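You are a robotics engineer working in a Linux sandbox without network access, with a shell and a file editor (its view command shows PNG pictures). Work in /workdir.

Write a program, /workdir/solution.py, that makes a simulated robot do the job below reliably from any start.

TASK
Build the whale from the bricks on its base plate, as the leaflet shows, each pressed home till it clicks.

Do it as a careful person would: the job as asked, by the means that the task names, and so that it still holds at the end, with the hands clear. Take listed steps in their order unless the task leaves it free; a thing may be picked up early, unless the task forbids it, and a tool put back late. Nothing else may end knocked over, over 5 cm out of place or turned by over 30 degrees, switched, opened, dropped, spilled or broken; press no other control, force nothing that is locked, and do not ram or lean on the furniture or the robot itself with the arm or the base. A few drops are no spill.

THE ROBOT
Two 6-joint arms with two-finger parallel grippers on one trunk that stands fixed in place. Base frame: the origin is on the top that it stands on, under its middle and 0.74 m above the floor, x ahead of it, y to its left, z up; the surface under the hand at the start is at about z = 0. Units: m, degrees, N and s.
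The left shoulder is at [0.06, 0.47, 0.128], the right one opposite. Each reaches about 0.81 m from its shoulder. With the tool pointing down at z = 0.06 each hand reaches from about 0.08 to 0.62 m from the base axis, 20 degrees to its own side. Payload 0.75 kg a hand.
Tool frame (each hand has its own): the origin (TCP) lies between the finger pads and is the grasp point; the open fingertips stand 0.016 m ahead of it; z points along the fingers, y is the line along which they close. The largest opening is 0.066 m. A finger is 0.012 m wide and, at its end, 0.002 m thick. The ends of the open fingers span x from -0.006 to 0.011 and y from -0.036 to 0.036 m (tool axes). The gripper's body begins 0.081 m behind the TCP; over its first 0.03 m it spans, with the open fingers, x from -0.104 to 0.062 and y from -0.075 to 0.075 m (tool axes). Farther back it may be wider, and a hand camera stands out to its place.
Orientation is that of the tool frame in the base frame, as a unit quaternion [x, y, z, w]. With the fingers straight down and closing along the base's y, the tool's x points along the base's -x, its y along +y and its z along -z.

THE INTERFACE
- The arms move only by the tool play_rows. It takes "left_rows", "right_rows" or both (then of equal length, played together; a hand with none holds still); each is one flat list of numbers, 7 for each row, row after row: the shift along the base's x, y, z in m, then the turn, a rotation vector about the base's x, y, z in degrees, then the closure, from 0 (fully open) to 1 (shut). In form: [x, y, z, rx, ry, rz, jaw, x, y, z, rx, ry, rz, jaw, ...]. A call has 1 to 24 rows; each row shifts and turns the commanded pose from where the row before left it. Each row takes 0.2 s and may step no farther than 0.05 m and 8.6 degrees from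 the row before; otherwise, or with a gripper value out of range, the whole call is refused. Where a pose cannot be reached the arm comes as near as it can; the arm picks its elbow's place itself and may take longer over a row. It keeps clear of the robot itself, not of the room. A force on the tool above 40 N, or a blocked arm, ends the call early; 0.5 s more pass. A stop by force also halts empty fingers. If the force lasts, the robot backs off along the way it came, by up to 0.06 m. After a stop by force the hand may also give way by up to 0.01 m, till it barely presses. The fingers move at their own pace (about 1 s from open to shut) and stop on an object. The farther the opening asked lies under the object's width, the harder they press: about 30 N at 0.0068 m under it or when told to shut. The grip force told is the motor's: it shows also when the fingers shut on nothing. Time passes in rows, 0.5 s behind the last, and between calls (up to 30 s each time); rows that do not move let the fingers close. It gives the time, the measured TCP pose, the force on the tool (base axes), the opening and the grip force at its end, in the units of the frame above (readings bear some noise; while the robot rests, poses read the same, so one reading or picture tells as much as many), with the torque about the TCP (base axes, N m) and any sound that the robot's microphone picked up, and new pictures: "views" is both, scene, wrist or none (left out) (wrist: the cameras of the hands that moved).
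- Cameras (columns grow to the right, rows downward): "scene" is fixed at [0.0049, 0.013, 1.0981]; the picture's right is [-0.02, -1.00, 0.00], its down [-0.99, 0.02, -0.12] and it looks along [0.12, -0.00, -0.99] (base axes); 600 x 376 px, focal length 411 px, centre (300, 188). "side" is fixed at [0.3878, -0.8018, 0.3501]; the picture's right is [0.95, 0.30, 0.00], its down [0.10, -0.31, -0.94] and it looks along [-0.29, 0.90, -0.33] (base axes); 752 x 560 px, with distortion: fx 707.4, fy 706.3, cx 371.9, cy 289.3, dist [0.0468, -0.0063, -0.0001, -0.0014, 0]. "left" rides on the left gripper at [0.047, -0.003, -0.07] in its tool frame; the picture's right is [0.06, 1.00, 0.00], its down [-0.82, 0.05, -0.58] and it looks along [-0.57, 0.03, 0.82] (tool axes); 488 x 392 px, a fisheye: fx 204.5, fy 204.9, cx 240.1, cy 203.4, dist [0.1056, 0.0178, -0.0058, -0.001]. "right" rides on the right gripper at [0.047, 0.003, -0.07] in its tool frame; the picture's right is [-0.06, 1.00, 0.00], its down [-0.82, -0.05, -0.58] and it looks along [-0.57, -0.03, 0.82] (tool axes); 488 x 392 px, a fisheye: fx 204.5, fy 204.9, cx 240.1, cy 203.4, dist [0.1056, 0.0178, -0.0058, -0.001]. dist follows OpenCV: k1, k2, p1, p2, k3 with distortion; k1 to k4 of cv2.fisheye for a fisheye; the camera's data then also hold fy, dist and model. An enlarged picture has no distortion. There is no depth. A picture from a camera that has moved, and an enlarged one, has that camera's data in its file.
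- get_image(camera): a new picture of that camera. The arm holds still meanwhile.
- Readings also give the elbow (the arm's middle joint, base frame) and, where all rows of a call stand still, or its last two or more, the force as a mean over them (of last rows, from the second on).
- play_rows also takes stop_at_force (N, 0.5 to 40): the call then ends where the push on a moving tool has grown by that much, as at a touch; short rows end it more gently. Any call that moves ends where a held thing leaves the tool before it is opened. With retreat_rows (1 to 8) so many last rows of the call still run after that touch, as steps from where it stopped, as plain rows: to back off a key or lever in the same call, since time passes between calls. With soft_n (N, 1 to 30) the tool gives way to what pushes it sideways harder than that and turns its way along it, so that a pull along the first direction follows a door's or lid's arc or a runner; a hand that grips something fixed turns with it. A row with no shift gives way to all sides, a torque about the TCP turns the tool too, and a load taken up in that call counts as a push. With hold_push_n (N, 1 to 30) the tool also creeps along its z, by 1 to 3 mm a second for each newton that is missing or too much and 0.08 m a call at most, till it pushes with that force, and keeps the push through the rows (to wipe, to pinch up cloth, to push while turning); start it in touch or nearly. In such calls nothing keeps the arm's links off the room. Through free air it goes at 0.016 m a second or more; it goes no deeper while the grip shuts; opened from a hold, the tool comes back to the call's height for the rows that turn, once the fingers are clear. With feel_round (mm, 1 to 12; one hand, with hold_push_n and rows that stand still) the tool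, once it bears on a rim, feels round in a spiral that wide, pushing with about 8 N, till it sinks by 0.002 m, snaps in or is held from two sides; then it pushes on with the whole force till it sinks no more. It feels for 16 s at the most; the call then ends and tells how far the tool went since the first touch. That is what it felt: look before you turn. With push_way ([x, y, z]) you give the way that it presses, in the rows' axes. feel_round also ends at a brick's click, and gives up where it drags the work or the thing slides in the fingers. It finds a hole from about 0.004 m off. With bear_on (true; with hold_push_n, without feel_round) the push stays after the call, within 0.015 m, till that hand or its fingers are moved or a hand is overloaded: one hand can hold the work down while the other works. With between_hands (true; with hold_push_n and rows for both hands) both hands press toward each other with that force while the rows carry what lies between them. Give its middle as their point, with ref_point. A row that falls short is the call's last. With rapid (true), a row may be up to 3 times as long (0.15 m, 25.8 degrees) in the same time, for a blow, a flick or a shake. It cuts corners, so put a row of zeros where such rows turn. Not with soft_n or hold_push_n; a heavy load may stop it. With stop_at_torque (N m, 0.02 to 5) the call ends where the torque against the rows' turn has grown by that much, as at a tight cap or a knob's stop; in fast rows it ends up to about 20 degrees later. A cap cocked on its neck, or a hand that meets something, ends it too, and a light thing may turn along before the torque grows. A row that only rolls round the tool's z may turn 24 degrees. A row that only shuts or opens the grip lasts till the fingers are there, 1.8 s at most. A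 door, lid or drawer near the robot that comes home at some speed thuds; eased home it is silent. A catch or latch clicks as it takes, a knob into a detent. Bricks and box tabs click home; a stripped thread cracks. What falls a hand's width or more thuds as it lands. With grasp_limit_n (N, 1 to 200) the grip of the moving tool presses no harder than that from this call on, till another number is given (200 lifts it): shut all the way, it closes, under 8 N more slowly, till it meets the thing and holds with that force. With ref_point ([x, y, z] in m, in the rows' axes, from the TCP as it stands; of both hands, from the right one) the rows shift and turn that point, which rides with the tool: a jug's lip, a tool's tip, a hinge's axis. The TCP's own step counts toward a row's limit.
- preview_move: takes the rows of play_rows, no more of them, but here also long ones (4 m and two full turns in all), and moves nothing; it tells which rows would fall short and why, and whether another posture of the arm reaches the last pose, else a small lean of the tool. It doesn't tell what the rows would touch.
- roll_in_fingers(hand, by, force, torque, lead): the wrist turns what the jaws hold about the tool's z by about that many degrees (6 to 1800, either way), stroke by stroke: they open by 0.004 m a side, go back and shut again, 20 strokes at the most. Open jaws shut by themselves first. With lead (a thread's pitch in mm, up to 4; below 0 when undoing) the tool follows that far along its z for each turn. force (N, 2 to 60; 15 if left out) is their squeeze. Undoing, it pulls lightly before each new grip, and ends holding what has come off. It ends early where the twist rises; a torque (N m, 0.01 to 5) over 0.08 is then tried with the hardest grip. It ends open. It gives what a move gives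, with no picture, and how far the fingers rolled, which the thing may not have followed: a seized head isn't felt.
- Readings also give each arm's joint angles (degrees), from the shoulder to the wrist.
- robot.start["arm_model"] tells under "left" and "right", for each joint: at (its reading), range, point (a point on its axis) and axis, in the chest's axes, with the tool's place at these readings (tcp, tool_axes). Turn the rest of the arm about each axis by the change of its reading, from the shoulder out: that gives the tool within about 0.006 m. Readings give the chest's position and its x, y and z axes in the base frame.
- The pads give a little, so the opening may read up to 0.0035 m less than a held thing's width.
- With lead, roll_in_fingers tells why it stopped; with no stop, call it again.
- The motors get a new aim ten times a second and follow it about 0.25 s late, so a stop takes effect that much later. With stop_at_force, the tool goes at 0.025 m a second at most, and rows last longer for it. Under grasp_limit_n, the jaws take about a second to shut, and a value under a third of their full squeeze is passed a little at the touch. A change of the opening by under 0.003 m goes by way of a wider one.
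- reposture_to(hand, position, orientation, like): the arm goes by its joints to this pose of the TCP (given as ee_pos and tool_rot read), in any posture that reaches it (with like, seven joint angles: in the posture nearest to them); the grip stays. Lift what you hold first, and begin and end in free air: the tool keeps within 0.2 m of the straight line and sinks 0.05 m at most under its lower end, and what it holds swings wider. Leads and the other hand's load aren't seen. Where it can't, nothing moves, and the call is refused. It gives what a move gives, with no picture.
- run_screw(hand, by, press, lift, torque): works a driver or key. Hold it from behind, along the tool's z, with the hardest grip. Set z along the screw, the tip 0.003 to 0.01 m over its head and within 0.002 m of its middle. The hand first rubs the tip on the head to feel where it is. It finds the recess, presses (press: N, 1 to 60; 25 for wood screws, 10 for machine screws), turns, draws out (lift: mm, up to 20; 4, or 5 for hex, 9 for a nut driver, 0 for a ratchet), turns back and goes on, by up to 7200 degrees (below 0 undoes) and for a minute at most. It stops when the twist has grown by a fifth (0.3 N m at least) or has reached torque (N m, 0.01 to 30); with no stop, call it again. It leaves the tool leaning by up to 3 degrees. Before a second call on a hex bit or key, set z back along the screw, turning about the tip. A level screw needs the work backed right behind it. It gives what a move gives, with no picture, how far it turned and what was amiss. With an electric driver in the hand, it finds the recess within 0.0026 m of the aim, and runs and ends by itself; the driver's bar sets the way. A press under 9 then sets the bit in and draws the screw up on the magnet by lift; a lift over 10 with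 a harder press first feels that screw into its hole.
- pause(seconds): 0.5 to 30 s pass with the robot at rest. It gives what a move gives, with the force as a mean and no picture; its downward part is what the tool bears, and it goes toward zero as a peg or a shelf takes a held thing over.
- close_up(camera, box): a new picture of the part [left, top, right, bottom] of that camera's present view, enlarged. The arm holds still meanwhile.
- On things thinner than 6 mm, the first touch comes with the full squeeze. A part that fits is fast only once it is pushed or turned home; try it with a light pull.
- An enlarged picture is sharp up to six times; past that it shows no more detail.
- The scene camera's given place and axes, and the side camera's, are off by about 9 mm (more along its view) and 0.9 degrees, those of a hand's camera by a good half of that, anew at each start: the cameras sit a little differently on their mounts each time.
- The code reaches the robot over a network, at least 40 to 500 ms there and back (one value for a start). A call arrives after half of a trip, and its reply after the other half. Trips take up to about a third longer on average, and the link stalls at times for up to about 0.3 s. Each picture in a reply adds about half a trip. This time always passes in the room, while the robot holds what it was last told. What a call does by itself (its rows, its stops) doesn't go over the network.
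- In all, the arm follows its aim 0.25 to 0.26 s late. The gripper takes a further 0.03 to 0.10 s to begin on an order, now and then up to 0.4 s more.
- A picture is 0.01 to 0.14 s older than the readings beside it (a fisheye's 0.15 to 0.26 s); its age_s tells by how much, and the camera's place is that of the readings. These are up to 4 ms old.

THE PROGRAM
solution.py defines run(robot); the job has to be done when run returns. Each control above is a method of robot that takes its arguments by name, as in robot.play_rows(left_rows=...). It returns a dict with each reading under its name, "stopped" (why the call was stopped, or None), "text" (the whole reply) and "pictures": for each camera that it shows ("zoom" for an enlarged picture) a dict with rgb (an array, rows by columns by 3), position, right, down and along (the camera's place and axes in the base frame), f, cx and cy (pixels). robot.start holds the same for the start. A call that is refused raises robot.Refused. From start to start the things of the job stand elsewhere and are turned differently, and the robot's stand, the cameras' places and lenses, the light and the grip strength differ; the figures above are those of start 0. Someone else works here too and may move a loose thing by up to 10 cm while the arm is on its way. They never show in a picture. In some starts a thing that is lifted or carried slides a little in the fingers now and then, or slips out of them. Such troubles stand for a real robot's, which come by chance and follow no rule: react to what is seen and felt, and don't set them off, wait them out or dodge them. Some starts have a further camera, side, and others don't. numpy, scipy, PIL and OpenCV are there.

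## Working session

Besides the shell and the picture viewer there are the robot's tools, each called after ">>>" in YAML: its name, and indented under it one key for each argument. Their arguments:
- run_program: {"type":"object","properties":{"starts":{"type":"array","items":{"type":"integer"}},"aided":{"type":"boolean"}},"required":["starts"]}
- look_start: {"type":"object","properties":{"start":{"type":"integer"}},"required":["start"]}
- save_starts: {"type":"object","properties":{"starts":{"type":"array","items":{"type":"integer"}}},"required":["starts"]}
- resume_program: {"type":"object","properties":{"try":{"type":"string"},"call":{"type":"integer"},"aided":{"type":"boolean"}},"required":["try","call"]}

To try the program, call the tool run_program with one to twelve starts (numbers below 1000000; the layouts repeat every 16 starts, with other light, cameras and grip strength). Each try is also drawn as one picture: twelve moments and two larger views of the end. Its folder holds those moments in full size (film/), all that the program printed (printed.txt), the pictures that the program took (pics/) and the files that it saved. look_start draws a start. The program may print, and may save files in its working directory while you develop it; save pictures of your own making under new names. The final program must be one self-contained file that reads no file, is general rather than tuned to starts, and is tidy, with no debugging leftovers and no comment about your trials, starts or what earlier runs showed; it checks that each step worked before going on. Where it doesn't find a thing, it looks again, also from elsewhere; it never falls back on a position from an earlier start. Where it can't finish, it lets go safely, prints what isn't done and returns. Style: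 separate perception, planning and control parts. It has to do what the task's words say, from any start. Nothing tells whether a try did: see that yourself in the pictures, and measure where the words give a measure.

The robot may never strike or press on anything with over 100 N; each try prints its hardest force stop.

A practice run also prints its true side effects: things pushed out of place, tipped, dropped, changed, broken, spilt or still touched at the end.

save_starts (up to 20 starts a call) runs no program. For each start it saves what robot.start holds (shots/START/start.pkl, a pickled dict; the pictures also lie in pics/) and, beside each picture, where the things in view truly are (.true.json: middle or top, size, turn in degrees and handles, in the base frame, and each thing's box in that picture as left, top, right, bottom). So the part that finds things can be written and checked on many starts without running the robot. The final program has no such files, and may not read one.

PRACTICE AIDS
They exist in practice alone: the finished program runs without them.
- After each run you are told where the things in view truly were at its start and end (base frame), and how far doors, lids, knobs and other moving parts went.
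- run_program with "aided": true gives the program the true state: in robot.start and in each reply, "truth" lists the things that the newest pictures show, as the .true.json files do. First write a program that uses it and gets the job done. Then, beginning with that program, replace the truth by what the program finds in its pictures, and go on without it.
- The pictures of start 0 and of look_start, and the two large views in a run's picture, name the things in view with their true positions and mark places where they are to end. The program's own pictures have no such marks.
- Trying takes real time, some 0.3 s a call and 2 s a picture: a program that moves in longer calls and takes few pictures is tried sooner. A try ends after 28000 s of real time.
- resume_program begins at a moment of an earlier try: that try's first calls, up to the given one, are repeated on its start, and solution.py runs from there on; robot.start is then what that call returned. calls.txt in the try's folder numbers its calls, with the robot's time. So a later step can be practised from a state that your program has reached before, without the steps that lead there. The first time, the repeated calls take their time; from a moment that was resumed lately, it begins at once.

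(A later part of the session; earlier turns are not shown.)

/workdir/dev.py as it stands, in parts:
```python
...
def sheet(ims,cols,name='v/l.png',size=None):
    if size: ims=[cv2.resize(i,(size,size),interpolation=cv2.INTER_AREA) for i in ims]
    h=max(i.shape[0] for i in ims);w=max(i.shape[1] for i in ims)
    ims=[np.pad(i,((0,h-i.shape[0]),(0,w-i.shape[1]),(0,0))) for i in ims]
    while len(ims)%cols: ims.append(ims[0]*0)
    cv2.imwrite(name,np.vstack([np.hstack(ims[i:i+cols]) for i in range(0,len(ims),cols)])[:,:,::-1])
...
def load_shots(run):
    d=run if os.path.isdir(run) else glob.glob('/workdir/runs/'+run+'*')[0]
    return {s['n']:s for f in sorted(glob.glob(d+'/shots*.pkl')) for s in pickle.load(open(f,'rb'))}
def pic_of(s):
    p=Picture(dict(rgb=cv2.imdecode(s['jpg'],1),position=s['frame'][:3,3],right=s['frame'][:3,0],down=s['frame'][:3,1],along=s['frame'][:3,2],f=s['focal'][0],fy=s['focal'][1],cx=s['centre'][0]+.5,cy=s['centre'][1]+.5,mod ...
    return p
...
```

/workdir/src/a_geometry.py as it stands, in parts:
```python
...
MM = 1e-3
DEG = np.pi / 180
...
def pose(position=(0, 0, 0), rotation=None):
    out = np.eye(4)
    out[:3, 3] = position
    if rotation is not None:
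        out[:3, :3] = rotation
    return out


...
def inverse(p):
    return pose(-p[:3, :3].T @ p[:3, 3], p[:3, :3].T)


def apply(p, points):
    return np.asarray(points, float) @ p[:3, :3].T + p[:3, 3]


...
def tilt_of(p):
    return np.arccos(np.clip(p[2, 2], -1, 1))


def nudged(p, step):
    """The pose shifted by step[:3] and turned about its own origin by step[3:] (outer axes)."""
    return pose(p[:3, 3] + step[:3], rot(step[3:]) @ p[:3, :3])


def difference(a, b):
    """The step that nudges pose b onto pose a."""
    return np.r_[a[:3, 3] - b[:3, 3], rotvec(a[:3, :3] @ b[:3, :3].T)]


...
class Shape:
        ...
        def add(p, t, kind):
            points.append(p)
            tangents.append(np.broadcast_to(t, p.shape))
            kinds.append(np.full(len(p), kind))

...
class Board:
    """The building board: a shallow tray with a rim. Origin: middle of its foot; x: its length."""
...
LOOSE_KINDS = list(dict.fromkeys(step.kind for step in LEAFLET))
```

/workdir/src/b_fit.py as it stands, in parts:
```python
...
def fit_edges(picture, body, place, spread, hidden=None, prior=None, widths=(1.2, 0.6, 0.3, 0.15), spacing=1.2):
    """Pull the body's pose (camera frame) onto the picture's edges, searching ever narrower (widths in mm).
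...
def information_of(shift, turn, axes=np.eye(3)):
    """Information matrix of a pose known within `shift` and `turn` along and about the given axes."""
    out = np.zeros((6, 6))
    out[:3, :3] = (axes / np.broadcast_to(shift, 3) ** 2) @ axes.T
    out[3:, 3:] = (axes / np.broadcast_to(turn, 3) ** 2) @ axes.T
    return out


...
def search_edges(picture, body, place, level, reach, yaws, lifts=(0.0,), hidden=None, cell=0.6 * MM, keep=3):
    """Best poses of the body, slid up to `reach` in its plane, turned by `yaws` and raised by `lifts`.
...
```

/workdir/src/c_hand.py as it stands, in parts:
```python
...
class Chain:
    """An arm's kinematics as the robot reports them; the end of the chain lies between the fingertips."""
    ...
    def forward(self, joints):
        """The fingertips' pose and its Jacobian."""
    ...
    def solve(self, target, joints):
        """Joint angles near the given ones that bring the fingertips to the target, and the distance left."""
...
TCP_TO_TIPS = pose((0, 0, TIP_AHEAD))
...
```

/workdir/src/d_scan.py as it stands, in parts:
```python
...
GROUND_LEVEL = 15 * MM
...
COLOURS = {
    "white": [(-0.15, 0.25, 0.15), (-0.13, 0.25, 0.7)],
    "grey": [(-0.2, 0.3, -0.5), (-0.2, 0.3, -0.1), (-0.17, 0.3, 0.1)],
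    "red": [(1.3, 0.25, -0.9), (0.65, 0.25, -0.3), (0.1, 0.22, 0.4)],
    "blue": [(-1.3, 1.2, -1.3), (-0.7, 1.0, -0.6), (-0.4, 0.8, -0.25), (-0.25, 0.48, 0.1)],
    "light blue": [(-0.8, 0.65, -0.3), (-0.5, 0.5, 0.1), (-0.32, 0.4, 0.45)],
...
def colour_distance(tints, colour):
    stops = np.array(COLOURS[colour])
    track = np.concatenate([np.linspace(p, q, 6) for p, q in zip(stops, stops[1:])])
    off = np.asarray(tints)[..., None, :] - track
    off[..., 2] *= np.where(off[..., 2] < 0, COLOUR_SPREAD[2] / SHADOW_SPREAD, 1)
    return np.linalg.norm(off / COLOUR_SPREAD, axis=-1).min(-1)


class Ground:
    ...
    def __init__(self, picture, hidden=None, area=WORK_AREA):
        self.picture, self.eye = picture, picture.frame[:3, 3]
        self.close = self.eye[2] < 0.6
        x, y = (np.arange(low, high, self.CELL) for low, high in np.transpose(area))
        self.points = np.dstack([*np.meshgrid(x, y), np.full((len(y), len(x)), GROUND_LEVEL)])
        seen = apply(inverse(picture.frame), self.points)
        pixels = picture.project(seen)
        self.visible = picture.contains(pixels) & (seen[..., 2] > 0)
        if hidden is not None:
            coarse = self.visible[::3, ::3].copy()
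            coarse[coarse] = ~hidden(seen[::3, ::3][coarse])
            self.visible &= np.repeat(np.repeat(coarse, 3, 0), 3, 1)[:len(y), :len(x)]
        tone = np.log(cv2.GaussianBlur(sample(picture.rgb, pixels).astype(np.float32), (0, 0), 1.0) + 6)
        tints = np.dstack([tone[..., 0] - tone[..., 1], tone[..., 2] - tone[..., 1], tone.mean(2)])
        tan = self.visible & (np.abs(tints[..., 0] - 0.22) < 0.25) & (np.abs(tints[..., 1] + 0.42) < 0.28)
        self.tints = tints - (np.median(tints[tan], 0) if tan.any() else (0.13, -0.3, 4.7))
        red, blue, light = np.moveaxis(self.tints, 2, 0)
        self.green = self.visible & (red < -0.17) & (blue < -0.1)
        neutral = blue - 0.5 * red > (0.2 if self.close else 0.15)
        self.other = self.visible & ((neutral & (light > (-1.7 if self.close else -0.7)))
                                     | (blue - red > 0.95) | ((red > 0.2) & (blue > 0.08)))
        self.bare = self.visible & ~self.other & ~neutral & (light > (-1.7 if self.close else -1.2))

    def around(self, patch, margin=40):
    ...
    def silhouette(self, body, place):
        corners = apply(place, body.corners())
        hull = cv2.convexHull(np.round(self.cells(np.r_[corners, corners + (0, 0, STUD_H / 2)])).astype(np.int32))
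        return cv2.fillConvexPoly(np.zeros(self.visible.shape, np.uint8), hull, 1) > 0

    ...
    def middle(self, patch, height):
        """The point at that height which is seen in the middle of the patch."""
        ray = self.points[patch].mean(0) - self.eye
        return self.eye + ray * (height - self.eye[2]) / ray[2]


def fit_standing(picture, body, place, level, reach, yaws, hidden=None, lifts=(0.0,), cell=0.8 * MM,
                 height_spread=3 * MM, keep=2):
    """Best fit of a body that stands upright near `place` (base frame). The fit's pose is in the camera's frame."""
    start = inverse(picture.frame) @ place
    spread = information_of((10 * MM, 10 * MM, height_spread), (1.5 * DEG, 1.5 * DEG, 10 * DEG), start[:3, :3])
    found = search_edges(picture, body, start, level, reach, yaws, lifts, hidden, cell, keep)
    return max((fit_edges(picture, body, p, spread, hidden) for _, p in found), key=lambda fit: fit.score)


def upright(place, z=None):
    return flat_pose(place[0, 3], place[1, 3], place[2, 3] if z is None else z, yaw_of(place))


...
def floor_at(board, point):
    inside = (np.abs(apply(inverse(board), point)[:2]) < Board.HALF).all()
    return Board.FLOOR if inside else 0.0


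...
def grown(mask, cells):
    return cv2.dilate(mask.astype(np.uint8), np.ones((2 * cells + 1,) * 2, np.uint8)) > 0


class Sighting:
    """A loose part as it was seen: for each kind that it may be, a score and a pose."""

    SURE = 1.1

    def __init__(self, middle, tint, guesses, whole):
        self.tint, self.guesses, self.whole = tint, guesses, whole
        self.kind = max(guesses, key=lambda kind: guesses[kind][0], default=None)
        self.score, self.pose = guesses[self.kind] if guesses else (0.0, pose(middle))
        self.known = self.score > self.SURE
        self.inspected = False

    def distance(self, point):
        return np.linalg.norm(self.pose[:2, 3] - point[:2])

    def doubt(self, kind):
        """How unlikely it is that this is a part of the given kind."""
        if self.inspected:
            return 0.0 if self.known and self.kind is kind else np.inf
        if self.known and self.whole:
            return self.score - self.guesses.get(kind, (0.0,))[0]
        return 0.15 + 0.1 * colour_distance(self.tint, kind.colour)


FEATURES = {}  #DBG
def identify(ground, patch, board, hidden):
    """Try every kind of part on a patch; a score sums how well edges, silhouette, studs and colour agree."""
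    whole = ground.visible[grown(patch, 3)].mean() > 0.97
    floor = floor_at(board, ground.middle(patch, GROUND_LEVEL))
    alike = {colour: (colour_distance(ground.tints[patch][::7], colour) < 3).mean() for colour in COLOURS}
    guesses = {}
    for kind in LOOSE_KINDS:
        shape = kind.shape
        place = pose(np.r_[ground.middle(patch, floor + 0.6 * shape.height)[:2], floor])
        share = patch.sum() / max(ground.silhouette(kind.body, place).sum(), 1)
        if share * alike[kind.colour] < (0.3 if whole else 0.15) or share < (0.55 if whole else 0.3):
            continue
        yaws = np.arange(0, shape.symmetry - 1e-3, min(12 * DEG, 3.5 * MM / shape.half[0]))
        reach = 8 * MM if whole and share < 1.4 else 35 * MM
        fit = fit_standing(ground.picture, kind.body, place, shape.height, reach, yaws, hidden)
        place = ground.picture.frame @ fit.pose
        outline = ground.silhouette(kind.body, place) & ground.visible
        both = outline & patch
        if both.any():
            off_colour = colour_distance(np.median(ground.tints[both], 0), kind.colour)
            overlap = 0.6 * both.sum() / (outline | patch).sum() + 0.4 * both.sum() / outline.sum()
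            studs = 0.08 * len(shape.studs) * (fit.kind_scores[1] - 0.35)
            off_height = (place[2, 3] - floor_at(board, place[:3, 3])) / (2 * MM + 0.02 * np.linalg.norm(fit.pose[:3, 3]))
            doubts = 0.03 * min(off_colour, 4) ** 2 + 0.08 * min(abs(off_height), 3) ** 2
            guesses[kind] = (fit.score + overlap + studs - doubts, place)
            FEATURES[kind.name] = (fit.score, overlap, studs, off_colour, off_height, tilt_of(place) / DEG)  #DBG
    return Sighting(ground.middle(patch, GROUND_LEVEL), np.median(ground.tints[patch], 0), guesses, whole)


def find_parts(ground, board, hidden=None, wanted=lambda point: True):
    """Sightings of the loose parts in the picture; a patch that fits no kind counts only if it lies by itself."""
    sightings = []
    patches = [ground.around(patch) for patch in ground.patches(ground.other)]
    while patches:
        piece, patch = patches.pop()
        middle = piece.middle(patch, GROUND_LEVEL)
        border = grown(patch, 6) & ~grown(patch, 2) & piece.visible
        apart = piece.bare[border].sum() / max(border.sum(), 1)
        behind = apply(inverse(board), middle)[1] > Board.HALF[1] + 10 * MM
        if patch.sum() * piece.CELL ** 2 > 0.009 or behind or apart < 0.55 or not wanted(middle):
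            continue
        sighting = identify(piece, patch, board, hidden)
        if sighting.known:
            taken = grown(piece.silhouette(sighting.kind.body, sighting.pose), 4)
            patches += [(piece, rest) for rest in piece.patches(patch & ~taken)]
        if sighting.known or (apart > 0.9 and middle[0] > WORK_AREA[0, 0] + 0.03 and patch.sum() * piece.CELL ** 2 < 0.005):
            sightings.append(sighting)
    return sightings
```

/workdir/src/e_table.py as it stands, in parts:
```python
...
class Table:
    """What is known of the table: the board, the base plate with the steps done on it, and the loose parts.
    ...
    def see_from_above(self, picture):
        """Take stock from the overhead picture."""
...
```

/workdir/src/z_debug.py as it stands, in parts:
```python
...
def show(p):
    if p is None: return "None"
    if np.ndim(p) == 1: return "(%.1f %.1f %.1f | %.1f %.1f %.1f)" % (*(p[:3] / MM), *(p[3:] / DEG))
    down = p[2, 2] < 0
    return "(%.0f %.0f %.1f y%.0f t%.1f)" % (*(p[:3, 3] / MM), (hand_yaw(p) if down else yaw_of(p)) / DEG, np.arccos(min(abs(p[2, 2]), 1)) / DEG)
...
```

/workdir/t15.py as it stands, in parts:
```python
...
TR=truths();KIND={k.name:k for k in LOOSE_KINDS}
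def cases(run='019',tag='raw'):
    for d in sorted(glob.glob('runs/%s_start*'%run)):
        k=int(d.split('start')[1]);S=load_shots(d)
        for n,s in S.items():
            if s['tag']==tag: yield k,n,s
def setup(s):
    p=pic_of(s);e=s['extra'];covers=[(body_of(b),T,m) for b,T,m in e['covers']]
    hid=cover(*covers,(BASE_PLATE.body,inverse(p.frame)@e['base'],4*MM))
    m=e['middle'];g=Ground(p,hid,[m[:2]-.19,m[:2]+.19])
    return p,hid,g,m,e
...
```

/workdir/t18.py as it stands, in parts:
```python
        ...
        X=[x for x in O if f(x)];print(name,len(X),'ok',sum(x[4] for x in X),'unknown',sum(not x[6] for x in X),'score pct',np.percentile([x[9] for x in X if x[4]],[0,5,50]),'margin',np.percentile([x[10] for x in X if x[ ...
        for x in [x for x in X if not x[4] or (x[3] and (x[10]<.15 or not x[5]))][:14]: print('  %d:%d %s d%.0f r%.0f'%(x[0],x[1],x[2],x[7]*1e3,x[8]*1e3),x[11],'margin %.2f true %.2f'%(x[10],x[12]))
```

```bash
cd /workdir && python3 - <<'EOF'
s=open('src/d_scan.py').read()
a=s.index('def fit_standing(');b=s.index('def upright(')
s=s[:a]+'''def fit_standing(picture, body, place, level, reach, yaws, hidden=None, lifts=(0.0,), cell=0.8 * MM):
    """Best fit of a body that stands upright near `place` (base frame). The fit's pose is in the camera's frame."""
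    start = inverse(picture.frame) @ place
    firm, loose = (information_of((10 * MM, 10 * MM, height), (tilt, tilt, 10 * DEG), start[:3, :3])
                   for height, tilt in ((0.5 * MM, 0.1 * DEG), (3 * MM, 1.0 * DEG)))
    rough = max((fit_edges(picture, body, found, firm, hidden, widths=(1.0, 0.5))
                 for _, found in search_edges(picture, body, start, level, reach, yaws, lifts, hidden, cell)),
                key=lambda fit: fit.score)
    return fit_edges(picture, body, rough.pose, loose, hidden, widths=(0.5, 0.3, 0.15))


'''+s[b:]
a=s.index('FEATURES = {}');b=s.index('def find_parts(')
s=s[:a]+'''FEATURES = {}  #DBG
def try_kind(ground, patch, kind, place, reach, board, hidden):
    """Fit one kind of part to a patch. The score sums how well edges, silhouette, studs, colour and height agree."""
    shape = kind.shape
    yaws = np.arange(0, shape.symmetry - 1e-3, min(12 * DEG, 3.5 * MM / shape.half[0]))
    fit = fit_standing(ground.picture, kind.body, place, shape.height, reach, yaws, hidden)
    place = ground.picture.frame @ fit.pose
    outline = ground.silhouette(kind.body, place) & ground.visible
    both = outline & patch
    if not both.any():
        return 0.0, place
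    overlap = 0.7 * both.sum() / patch.sum() + 0.3 - 1.5 * (outline & ~grown(patch, 1)).sum() / outline.sum()
    studs = 0.08 * len(shape.studs) * (fit.kind_scores[1] - 0.35)
    tints = ground.tints[both]
    richness = tints[:, 1] - tints[:, 0] if "blue" in kind.colour else np.ones(len(tints))
    off_colour = colour_distance(np.median(tints[richness >= np.percentile(richness, 60)], 0), kind.colour)
    washed_out = max((1.1 if kind.colour == "blue" else 0.0) - np.percentile(richness, 95), 0)
    off_height = (place[2, 3] - floor_at(board, place[:3, 3])) / (2 * MM + 0.02 * np.linalg.norm(fit.pose[:3, 3]))
    FEATURES[kind.name] = (fit.score, overlap, studs, off_colour, washed_out, off_height, tilt_of(place) / DEG)  #DBG
    doubts = 0.03 * min(off_colour, 4) ** 2 + washed_out + 0.08 * min(abs(off_height), 3) ** 2
    return fit.score + overlap + studs - doubts, place


def identify(ground, patch, board, hidden):
    """Try the kinds that are as large as the patch; if none fits well, smaller ones, for parts may touch."""
    whole = ground.visible[grown(patch, 3)].mean() > 0.97
    floor = floor_at(board, ground.middle(patch, GROUND_LEVEL))
    alike = {colour: (colour_distance(ground.tints[patch][::7], colour) < 2.5).mean() for colour in COLOURS}
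    guesses = {}
    for least, most, reach in ((0.62, 1.45, 8 * MM), (1.45, 6, 35 * MM)) if whole else ((0.4, 6, 35 * MM),):
        for kind in LOOSE_KINDS:
            place = pose(np.r_[ground.middle(patch, floor + 0.6 * kind.shape.height)[:2], floor])
            share = patch.sum() / max(ground.silhouette(kind.body, place).sum(), 1)
            if least <= share < most and share * alike[kind.colour] > 0.4 * min(least, 1):
                guesses[kind] = try_kind(ground, patch, kind, place, reach, board, hidden)
        if any(score > Sighting.CLEAR for score, _ in guesses.values()):
            break
    return Sighting(ground.middle(patch, GROUND_LEVEL), np.median(ground.tints[patch], 0), guesses, whole)


'''+s[b:]
s=s.replace("    SURE = 1.1\n","    SURE, CLEAR = 1.1, 1.45\n")
open('src/d_scan.py','w').write(s)
EOF
sed -i 's/if not x\[4\] or (x\[3\] and (x\[10\]<.15 or not x\[5\]))\]\[:14\]/if (not x[4] and (x[5] or x[7]<.03 and name=="central")) or (x[3] and x[4] and (x[10]<.15 or not x[5]))][:14]/' t18.py; OMP_NUM_THREADS=1 python3 t18.py
```

```text
time 2.5517780208587646
central 130 ok 123 unknown 7 score pct [1.36 1.54 1.78] margin [0.12 0.19 0.32]
  33:18 blue 2x2 brick d8 r3 blue 2x2 brick 1.68 (173 -41 -0.9 y85 t0.7) margin 0.12 true 1.68
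  40:4 blue 2x4 plate d9000 r0 MISSED margin 0.00 true 0.00
  46:19 red 2x2 plate d9000 r0 MISSED margin 0.00 true 0.00
  47:4 light blue round brick d21 r16 ~white round plate 0.00 (203 322 10.1 y47 t0.1) margin 0.79 true 0.00
  47:17 white round plate d9 r3 ~red 2x2 plate 0.00 (249 -39 7.5 y89 t0.3) margin 0.00 true 0.00
other whole 31 ok 30 unknown 1 score pct [1.27 1.33 1.55] margin [0.12 0.18 0.4 ]
  41:14 red 2x2 plate d14 r129 ? 0.00 (435 -117 15.0 y0 t0.0) margin 9.00 true 0.00
partial 66 ok 39 unknown 18 score pct [1.16 1.36 1.72] margin [0.03 0.09 0.18]
```

```bash
cd /workdir && cat > t20.py <<'EOF'
from t15 import *
C={(k,n):s for k,n,s in cases()};ims=[]
for key in [(47,4),(47,17),(33,18),(41,14)]:
    p,hid,g,m,e=setup(C[key]);ims.append(cv2.resize(p.rgb,(300,300),interpolation=cv2.INTER_AREA))
for key in [(47,4),(47,17),(33,18),(41,14)]:
    p,hid,g,m,e=setup(C[key]);ims.append(cv2.resize(tints(g),(300,300),interpolation=cv2.INTER_AREA))
sheet(ims,4)
EOF
python3 t20.py
```

```text
(no output)
```

View /workdir/v/l.png

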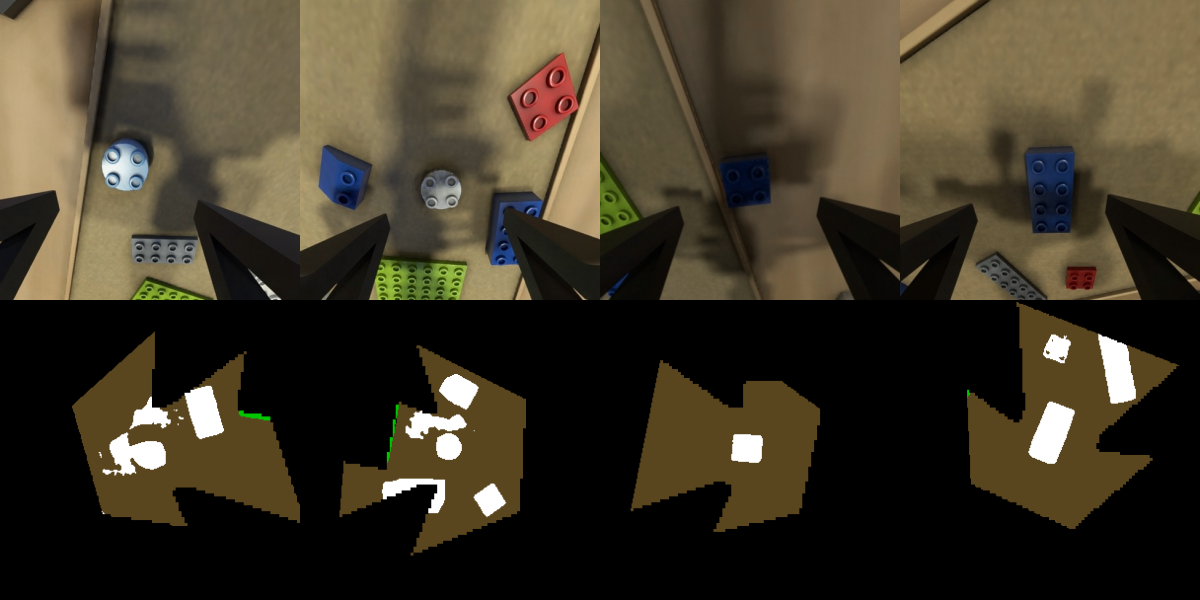

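```bash
cd /workdir && cat > t21.py <<'EOF'
from t15 import *
rows={(r[0],r[1]):r for r in pickle.load(open('v/rows.pkl','rb'))}
res={}
for k,n,s in cases():
    if (k,n) not in rows: continue
    p,hid,g,m,e=setup(s);r=rows[k,n];kind=KIND[r[2]]
    red,blue,light=np.moveaxis(g.tints,2,0);c=blue-.5*red
    dark=g.visible&(light<-.25)&(c<.3)&~g.green
    slope=np.clip(np.median(c[dark]/-light[dark]),0,.4) if dark.sum()>300 else 0
    c2=c-slope*np.maximum(-light,0)
    sil=g.silhouette(kind.body,r[11])&g.visible;inner=~grown(~sil,2)
    others=np.zeros_like(sil)
    for t in TR[k%16]: others|=g.silhouette(KIND[t[0]].body,t[1])
    ring=g.visible&~grown(others,14)&grown(sil,45)
    sm=lambda v:cv2.blur(v.astype(np.float32),(5,5))
    res.setdefault(k,[]).append((slope,np.percentile(sm(c)[ring],99),np.percentile(sm(c2)[ring],99),np.percentile(c2[inner],5) if kind.colour in('white','grey') else np.nan))
for k,v in res.items():
    v=np.array(v);print(k,'slope',v[:,0].max().round(2),'bg',np.sort(v[:,1])[-4:],'bg2',np.sort(v[:,2])[-4:],'part',np.sort(v[:,3])[:3])
EOF
python3 t21.py
```

```text
33 slope 0.02 bg [0.09 0.31 0.39 0.54] bg2 [0.09 0.31 0.39 0.54] part [0.28 0.29 0.32]
34 slope 0.0 bg [0.09 0.1  0.14 0.41] bg2 [0.09 0.1  0.14 0.41] part [0.26 0.28 0.29]
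35 slope 0.21 bg [0.17 0.17 0.2  0.31] bg2 [0.08 0.08 0.08 0.31] part [0.29 0.29 0.3 ]
38 slope 0.12 bg [0.29 0.34 0.43 0.56] bg2 [0.29 0.34 0.39 0.4 ] part [0.3  0.31 0.32]
39 slope 0.04 bg [0.1  0.18 0.22 0.3 ] bg2 [0.09 0.15 0.22 0.3 ] part [0.29 0.29 0.29]
40 slope 0.09 bg [0.08 0.09 0.11 0.32] bg2 [0.06 0.09 0.09 0.32] part [0.27 0.28 0.29]
41 slope 0.01 bg [0.12 0.21 0.32 0.41] bg2 [0.12 0.21 0.32 0.41] part [0.25 0.27 0.29]
43 slope 0.18 bg [0.08 0.11 0.16 0.43] bg2 [0.07 0.08 0.11 0.41] part [0.27 0.29 0.31]
44 slope 0.05 bg [0.07 0.08 0.09 0.3 ] bg2 [0.07 0.08 0.09 0.3 ] part [0.27 0.29 0.31]
46 slope 0.2 bg [0.16 0.16 0.21 0.73] bg2 [0.09 0.1  0.1  0.69] part [0.28 0.29 0.29]
47 slope 0.25 bg [0.27 0.28 0.63 0.72] bg2 [0.12 0.18 0.62 0.64] part [0.28 0.29 0.3 ]
```

```bash
cd /workdir && python3 - <<'EOF'
s=open('src/d_scan.py').read()
s=s.replace('''        neutral = blue - 0.5 * red > (0.2 if self.close else 0.15)
        self.other = self.visible & ((neutral & (light > (-1.7 if self.close else -0.7)))
                                     | (blue - red > 0.95) | ((red > 0.2) & (blue > 0.08)))
        self.bare = self.visible & ~self.other & ~neutral & (light > (-1.7 if self.close else -1.2))
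''','''        cool = blue - 0.5 * red
        shadows = self.visible & ~self.green & (light < -0.25) & (cool < 0.3)
        if shadows.sum() > 300:
            cool = cool + np.clip(np.median(cool[shadows] / -light[shadows]), 0, 0.3) * np.clip(light, -0.8, 0)
        close = self.eye[2] < 0.6
        neutral = cool > (0.18 if close else 0.15)
        self.other = self.visible & ((neutral & (light > (-1.7 if close else -0.7)))
                                     | (blue - red > 0.95) | ((red > 0.2) & (blue > 0.08)))
        self.bare = self.visible & ~self.other & ~neutral & (light > (-1.7 if close else -1.2))
''').replace("        self.close = self.eye[2] < 0.6\n","").replace("colour) < 2.5).mean()","colour) < 3).mean()")
s=s.replace('''        behind = apply(inverse(board), middle)[1] > Board.HALF[1] + 10 * MM
''','''        behind = apply(inverse(board), middle)[1] > Board.HALF[1] + 10 * MM
''')
open('src/d_scan.py','w').write(s)
EOF
OMP_NUM_THREADS=1 python3 t18.py
cat > t22.py <<'EOF'
from t15 import *
from multiprocessing import Pool
def one(c):
    k,n,s=c;p=pic_of(s);tb=Table();t0=time.time();tb.see_from_above(p);T=TR[k%16];o='%d (%.0fs):'%(k,time.time()-t0)
    near=lambda x:min(T,key=lambda t:x.distance(t[1][:3,3]))
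    sh=np.median([(near(x)[1]-x.pose)[:3,3] for x in tb.loose],0)*(1,1,0)
    seen=set()
    for x in tb.loose:
        x.pose=pose(sh)@x.pose;t=near(x);d=x.distance(t[1][:3,3])
        if d>.02: o+='\n   FALSE %s'%x;continue
        seen.add(id(t))
        if not x.known or x.kind.name!=t[0]: o+='\n   %s as %s doubt %.2f'%(t[0],x,x.doubt(KIND[t[0]]))
    for t in T:
        if id(t) not in seen: o+='\n   missed %s %s'%(t[0],show(t[1]))
    return o
if __name__=='__main__':
    with Pool(2) as P: print('\n'.join(P.map(one,list(cases(tag='scene')))))
EOF
OMP_NUM_THREADS=1 python3 t22.py
```

```text
time 2.8408418235778807
central 128 ok 123 unknown 5 score pct [1.44 1.57 1.79] margin [0.12 0.19 0.31]
  33:18 blue 2x2 brick d8 r3 blue 2x2 brick 1.67 (173 -41 -0.9 y85 t0.7) margin 0.12 true 1.67
  40:4 blue 2x4 plate d9000 r0 MISSED margin 0.00 true 0.00
  46:19 red 2x2 plate d9000 r0 MISSED margin 0.00 true 0.00
other whole 31 ok 30 unknown 1 score pct [1.24 1.34 1.55] margin [0.12 0.19 0.39]
  41:14 red 2x2 plate d14 r129 ? 0.00 (435 -117 15.0 y0 t0.0) margin 9.00 true 0.00
partial 67 ok 39 unknown 12 score pct [1.19 1.36 1.72] margin [0.09 0.1  0.18]
32 (29s):
   white 2x4 brick as grey 2x4 plate 1.93 (50 122 -0.3 y75 t1.0) doubt 0.06
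   blue 2x4 brick as blue 2x4 plate 1.71 (364 -51 6.2 y172 t1.9) doubt 0.04
33 (39s):
   white 2x4 brick as grey 2x4 plate 1.87 (108 150 3.2 y64 t1.0) doubt 0.06
   blue 2x4 brick as blue 2x4 plate 1.80 (422 -198 6.9 y162 t1.0) doubt 0.06
34 (38s):
35 (29s):
   blue 2x4 brick as blue 2x4 plate 1.74 (304 -87 8.2 y99 t0.6) doubt 0.07
   missed blue sloped brick (223 535 0.0 y-113 t0.0)
38 (24s):
39 (35s):
   FALSE white round plate 0.19 (-28 -631 0.0 y71 t0.0)
   missed blue sloped brick (375 489 0.0 y42 t0.0)
40 (31s):
   FALSE grey 2x4 plate 0.58 (312 652 0.0 y-180 t1.2)
   white 2x4 brick as grey 2x4 plate 1.92 (356 133 5.2 y173 t1.7) doubt 0.09
   missed blue 2x4 plate (380 476 0.0 y10 t0.0)
   missed blue sloped brick (206 465 0.0 y-179 t0.0)
41 (34s):
   missed blue 2x4 plate (488 469 0.0 y-167 t0.0)
43 (32s):
   missed blue sloped brick (428 491 0.0 y25 t0.0)
44 (28s):
46 (45s):
   white 2x4 brick as grey 2x4 plate 1.88 (330 157 14.3 y7 t2.0) doubt 0.06
   FALSE white 2x4 brick 0.00 (237 -582 -0.1 y-1 t0.3)
   FALSE grey 2x4 plate 0.42 (-32 -622 0.0 y179 t0.1)
47 (32s):
   blue 2x4 plate as white 2x4 brick 1.49 (32 170 -3.1 y117 t1.5) doubt 0.26
   missed blue sloped brick (326 554 0.0 y57 t0.0)
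```

```bash
cd /workdir && python3 - <<'EOF'
from dev import *
ims=[cv2.resize(pic_of(load_shots('019_start%d'%k)[0]).rgb,(600,376),interpolation=cv2.INTER_AREA) for k in (40,46)]
sheet(ims,2)
S=pickle.load(open('shots/0/start.pkl','rb'));print(Chain(S,'left').limits/DEG,Chain(S,'left').home/DEG)
EOF
```

```text
[[-175.  175.]
 [-104.   70.]
 [   2.  178.]
 [-175.  175.]
 [-105.  126.]
 [-175.  175.]] [36.43  9.24 80.49  0.   91.55 36.29]
```

View /workdir/v/l.png

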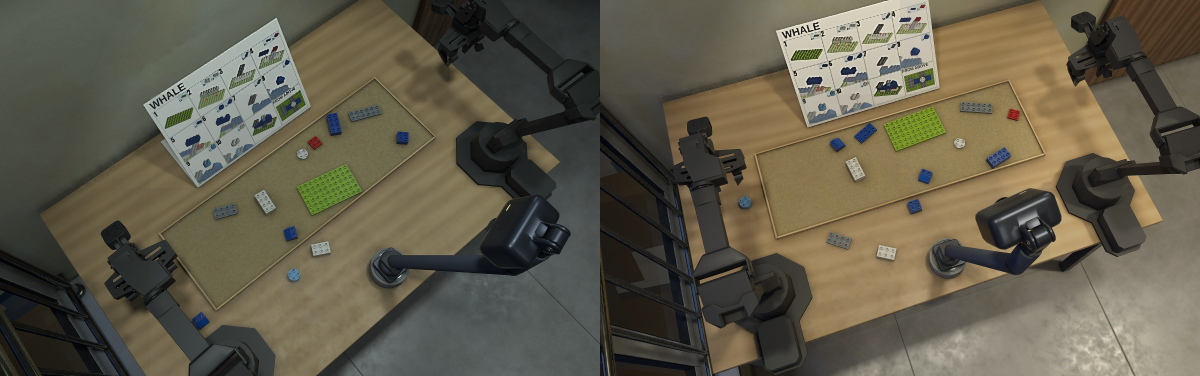

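```bash
cd /workdir && cat > t23.py <<'EOF'
from dev import *
D=[]
for d in sorted(glob.glob('runs/019_start*')):
    k=int(d.split('start')[1]);S=pickle.load(open('shots/%d/start.pkl'%(k%16),'rb'));ch={s:Chain(S,s) for s in('left','right')}
    prev={}
    for side,clock,(q0,aim0),aims,q1,pressing,F in pickle.load(open(d+'/moves.pkl','rb')):
        if len(aims)<5 or np.abs(aims[-1]-q1).max()>.1: continue
        c=ch[side];T0,T1,TA=(c.forward(q)[0] for q in(q0,q1,aims[-1]))
        D.append((k,side,q0,q1,aims,T0,T1,TA,c))
print(len(D))
r=lambda T,c:np.hypot(*(T[:2,3]-c.shoulder[:2]))
A=np.array([[r(d[6],d[8])-r(d[5],d[8]),d[6][2,3]-d[5][2,3],r(d[6],d[8])**2-r(d[5],d[8])**2,1] for d in D])
E=np.array([(d[3]-d[4][-1])/DEG for d in D])
print('rms joint err',E.std(0))
dq=np.array([d[3]-d[2] for d in D])/DEG
for j in range(6):
    X=np.c_[A,dq[:,[1,2]]/100]
    w=np.linalg.lstsq(X,E[:,j],rcond=None)[0];w1=np.linalg.lstsq(A[:,[0,3]],E[:,j],rcond=None)[0]
    print(j,w,'res %.2f'%(E[:,j]-X@w).std(),w1,'res %.2f'%(E[:,j]-A[:,[0,3]]@w1).std())
Z=np.array([(d[6]-d[7])[2,3]*1e3 for d in D]);w=np.linalg.lstsq(A,Z,rcond=None)[0];print('z',Z.std(),w,(Z-A@w).std())
for k in sorted({d[0] for d in D}):
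  for side in('left','right'):
    m=np.array([d[0]==k and d[1]==side for d in D])
    if m.sum()>6: w=np.linalg.lstsq(A[m][:,[0,3]],Z[m],rcond=None)[0];print(k,side,w,'%.1f'%(Z[m]-A[m][:,[0,3]]@w).std(),end=' | ')
pickle.dump(D,open('v/D.pkl','wb'))
EOF
python3 t23.py
```

```text
228
rms joint err [0.7  0.79 0.76 1.04 0.8  0.93]
0 [ 19.08  -7.76 -35.14   0.04  -6.55  -8.04] res 0.61 [ 0.25 -0.04] res 0.70
1 [-11.46   8.7    4.4    0.29   8.58   1.66] res 0.52 [3.99 0.24] res 0.55
2 [ 7.42  3.14  8.16 -0.49 -0.24  4.68] res 0.68 [ 1.47 -0.44] res 0.73
3 [-5.36  7.07 28.93 -0.1   0.63  7.59] res 0.98 [-1.63 -0.04] res 1.01
4 [  1.24 -13.85 -32.36   0.76  -1.42  -9.3 ] res 0.74 [-1.87  0.74] res 0.76
5 [ 32.58 -18.5  -55.22   0.04 -13.38 -13.69] res 0.84 [-0.03 -0.04] res 0.93
z 4.950798216433852 [-36.28   3.53   6.66  -0.2 ] 2.0582862656666987
33 left [-26.62  -0.36] 2.3 | 33 right [-31.33  -0.31] 1.5 | 34 left [-31.65   0.36] 2.6 | 34 right [-40.11  -0.31] 2.2 | 35 left [-30.58  -0.33] 1.3 | 35 right [-26.31  -0.24] 2.6 | 38 left [-35.95  -0.39] 2.1 | 38 right [-38.69  -0.3 ] 0.7 | 39 left [-30.83  -0.19] 1.9 | 39 right [-30.58  -0.05] 0.6 | 40 left [-32.52  -0.5 ] 2.2 | 40 right [-32.75   0.02] 1.5 | 41 left [-34.56  -0.24] 1.3 | 41 right [-25.04   0.04] 1.4 | 43 left [-32.03  -0.41] 2.0 | 43 right [-33.06  -0.32] 2.1 | 44 left [-33.87  -0.23] 2.6 | 44 right [-33.13  -0.34] 1.7 | 46 left [-31.8  -0.4] 2.2 | 46 right [-30.25  -0.27] 3.2 | 47 left [-32.25  -0.09] 2.3 | 47 right [-26.34   0.01] 1.5 | 
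```

```bash
cd /workdir && cat > t24.py <<'EOF'
from dev import *
from scipy.optimize import least_squares
seqs=[]
for d in sorted(glob.glob('runs/019_start*')):
    k=int(d.split('start')[1]);S=pickle.load(open('shots/%d/start.pkl'%(k%16),'rb'))
    M=pickle.load(open(d+'/moves.pkl','rb'))
    for side in('left','right'):
        c=Chain(S,side);tcp=lambda q:c.forward(q)[0]@inverse(TCP_TO_TIPS)
        cmd=None;seq=[]
        for s,clock,(q0,aim0),aims,q1,pressing,F in M:
            if s!=side: continue
            if np.abs(aims[-1]-q1).max()>.1: break
            if cmd is None: cmd=tcp(q0);first=q0
            cmd=nudged(cmd,difference(tcp(aims[-1]),tcp(q0 if aim0 is None else aim0)))
            if len(aims)>4: seq.append((cmd,q1,q0,aims))
        if len(seq)>5: seqs.append((k,side,c,first,seq))
def sag(c,q,w):
    J=c.forward(q)[1];s=np.zeros(6)
    s[1]=w[0]*J[2,1]+w[1]*(J[2,1]-J[2,2]);s[2]=w[2]*J[2,2];s[4]=0
    return s*DEG
def res(w,verbose=False):
    out=[]
    for k,side,c,first,seq in seqs:
        tcp=lambda q:c.forward(q)[0]@inverse(TCP_TO_TIPS)
        T0=tcp(first);C0=tcp(first+sag(c,first,w));dp=(C0-T0)[:3,3];E=T0[:3,:3].T@C0[:3,:3];e=[]
        for cmd,q1,q0,aims in seq:
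            C=pose(cmd[:3,3]+dp,cmd[:3,:3]@E);T=tcp(q1+sag(c,q1,w))
            e.append(np.linalg.solve(c.forward(q1)[1],difference(T@TCP_TO_TIPS,C@TCP_TO_TIPS))/DEG)
        e=np.array(e);out.append(e)
        if verbose and k in(33,41): print(k,side,'\n',e.T.round(1))
    return np.concatenate(out)
print(res([0,0,0]).std(0))
r=least_squares(lambda w:res(w).ravel(),[1,0,1.],max_nfev=4);print(r.x,res(r.x,True).std(0),res(r.x).mean(0))
EOF
python3 t24.py
```

```text
[0.44 0.58 0.79 0.65 0.96 0.65]
33 left 
 [[ 0.2  0.2  0.1 -0.1  0.8 -0.   0.1 -0.2  0.1 -0.1  0.3]
 [-0.6  0.1 -0.2  0.2 -0.5  0.   0.2 -0.5 -0.1 -0.2  0.1]
 [ 0.   0.1  0.2  0.   0.1  0.1  0.1  0.3  0.4  0.1  0.1]
 [-0.2  0.1  0.   0.1 -0.2  0.  -0.   0.2  0.   0.   0. ]
 [ 0.1  0.1 -0.1  0.3 -0.1  0.3  0.2  0.5 -0.1  0.1 -0.3]
 [ 0.3 -0.1  0.  -0.3  1.1 -0.   0.  -0.2 -0.2 -0.   0.2]]
33 right 
 [[ 0.1  0.   0.   0.  -0.  -0.   0.  -0.2  0.1  0.2]
 [ 0.  -0.  -0.1  0.1 -0.   0.1 -0.6  0.3  0.1 -0.1]
 [ 0.   0.   0.3  0.2  0.4  0.3  0.   0.2  0.2  0.5]
 [-0.2 -0.  -0.   0.1  0.1  0.1  0.1  0.1 -0.   0.1]
 [-0.3  0.3 -0.  -0.2  0.  -0.   0.4 -0.1  0.   0.1]
 [ 0.4  0.2 -0.3  0.1  0.2  0.1  0.1 -0.2 -0.1 -0.1]]
41 left 
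 [[-0.2 -0.3 -0.2 -0.1 -0.2 -0.3 -0.2  0.   0.1 -0.1  0.6]
 [-0.2  0.1 -0.1  0.2 -0.1  0.1 -0.   0.5 -0.   0.   0.3]
 [-0.1  0.1  0.2  0.  -0.4  0.1 -0.3 -0.2  0.5  0.1 -0.4]
 [-0.  -0.  -0.1  0.1 -0.1  0.1  0.  -0.1  0.1 -0.1  0.2]
 [-0.1  0.2  0.2 -0.1  0.1  0.2  0.1  0.1 -0.1 -0.1  0.6]
 [ 0.1 -0.1 -0.2 -0.4 -0.1 -0.3 -0.4  0.   0.1 -0.2  0.6]]
41 right 
 [[-0.  -0.  -0.1 -0.2 -0.3 -0.2 -0.1 -0.4 -0.1]
 [ 0.2  0.3  0.3 -0.3  0.1  0.1 -0.1  0.1  0.2]
 [-0.1  0.2 -0.3  0.6  0.4 -0.1  0.2 -0.3 -0.4]
 [ 0.   0.1  0.2  0.2  0.2 -0.2  0.  -0.2 -0.1]
 [-0.5 -0.2  0.3 -0.3 -0.  -0.2 -0.2  0.4  0.1]
 [-0.  -0.2 -0.4  0.1 -0.  -0.  -0.1 -0.2 -0.1]]
[1.73 0.28 1.78] [0.2  0.28 0.3  0.12 0.25 0.23] [-0.    0.03  0.14 -0.02 -0.02  0.01]
```

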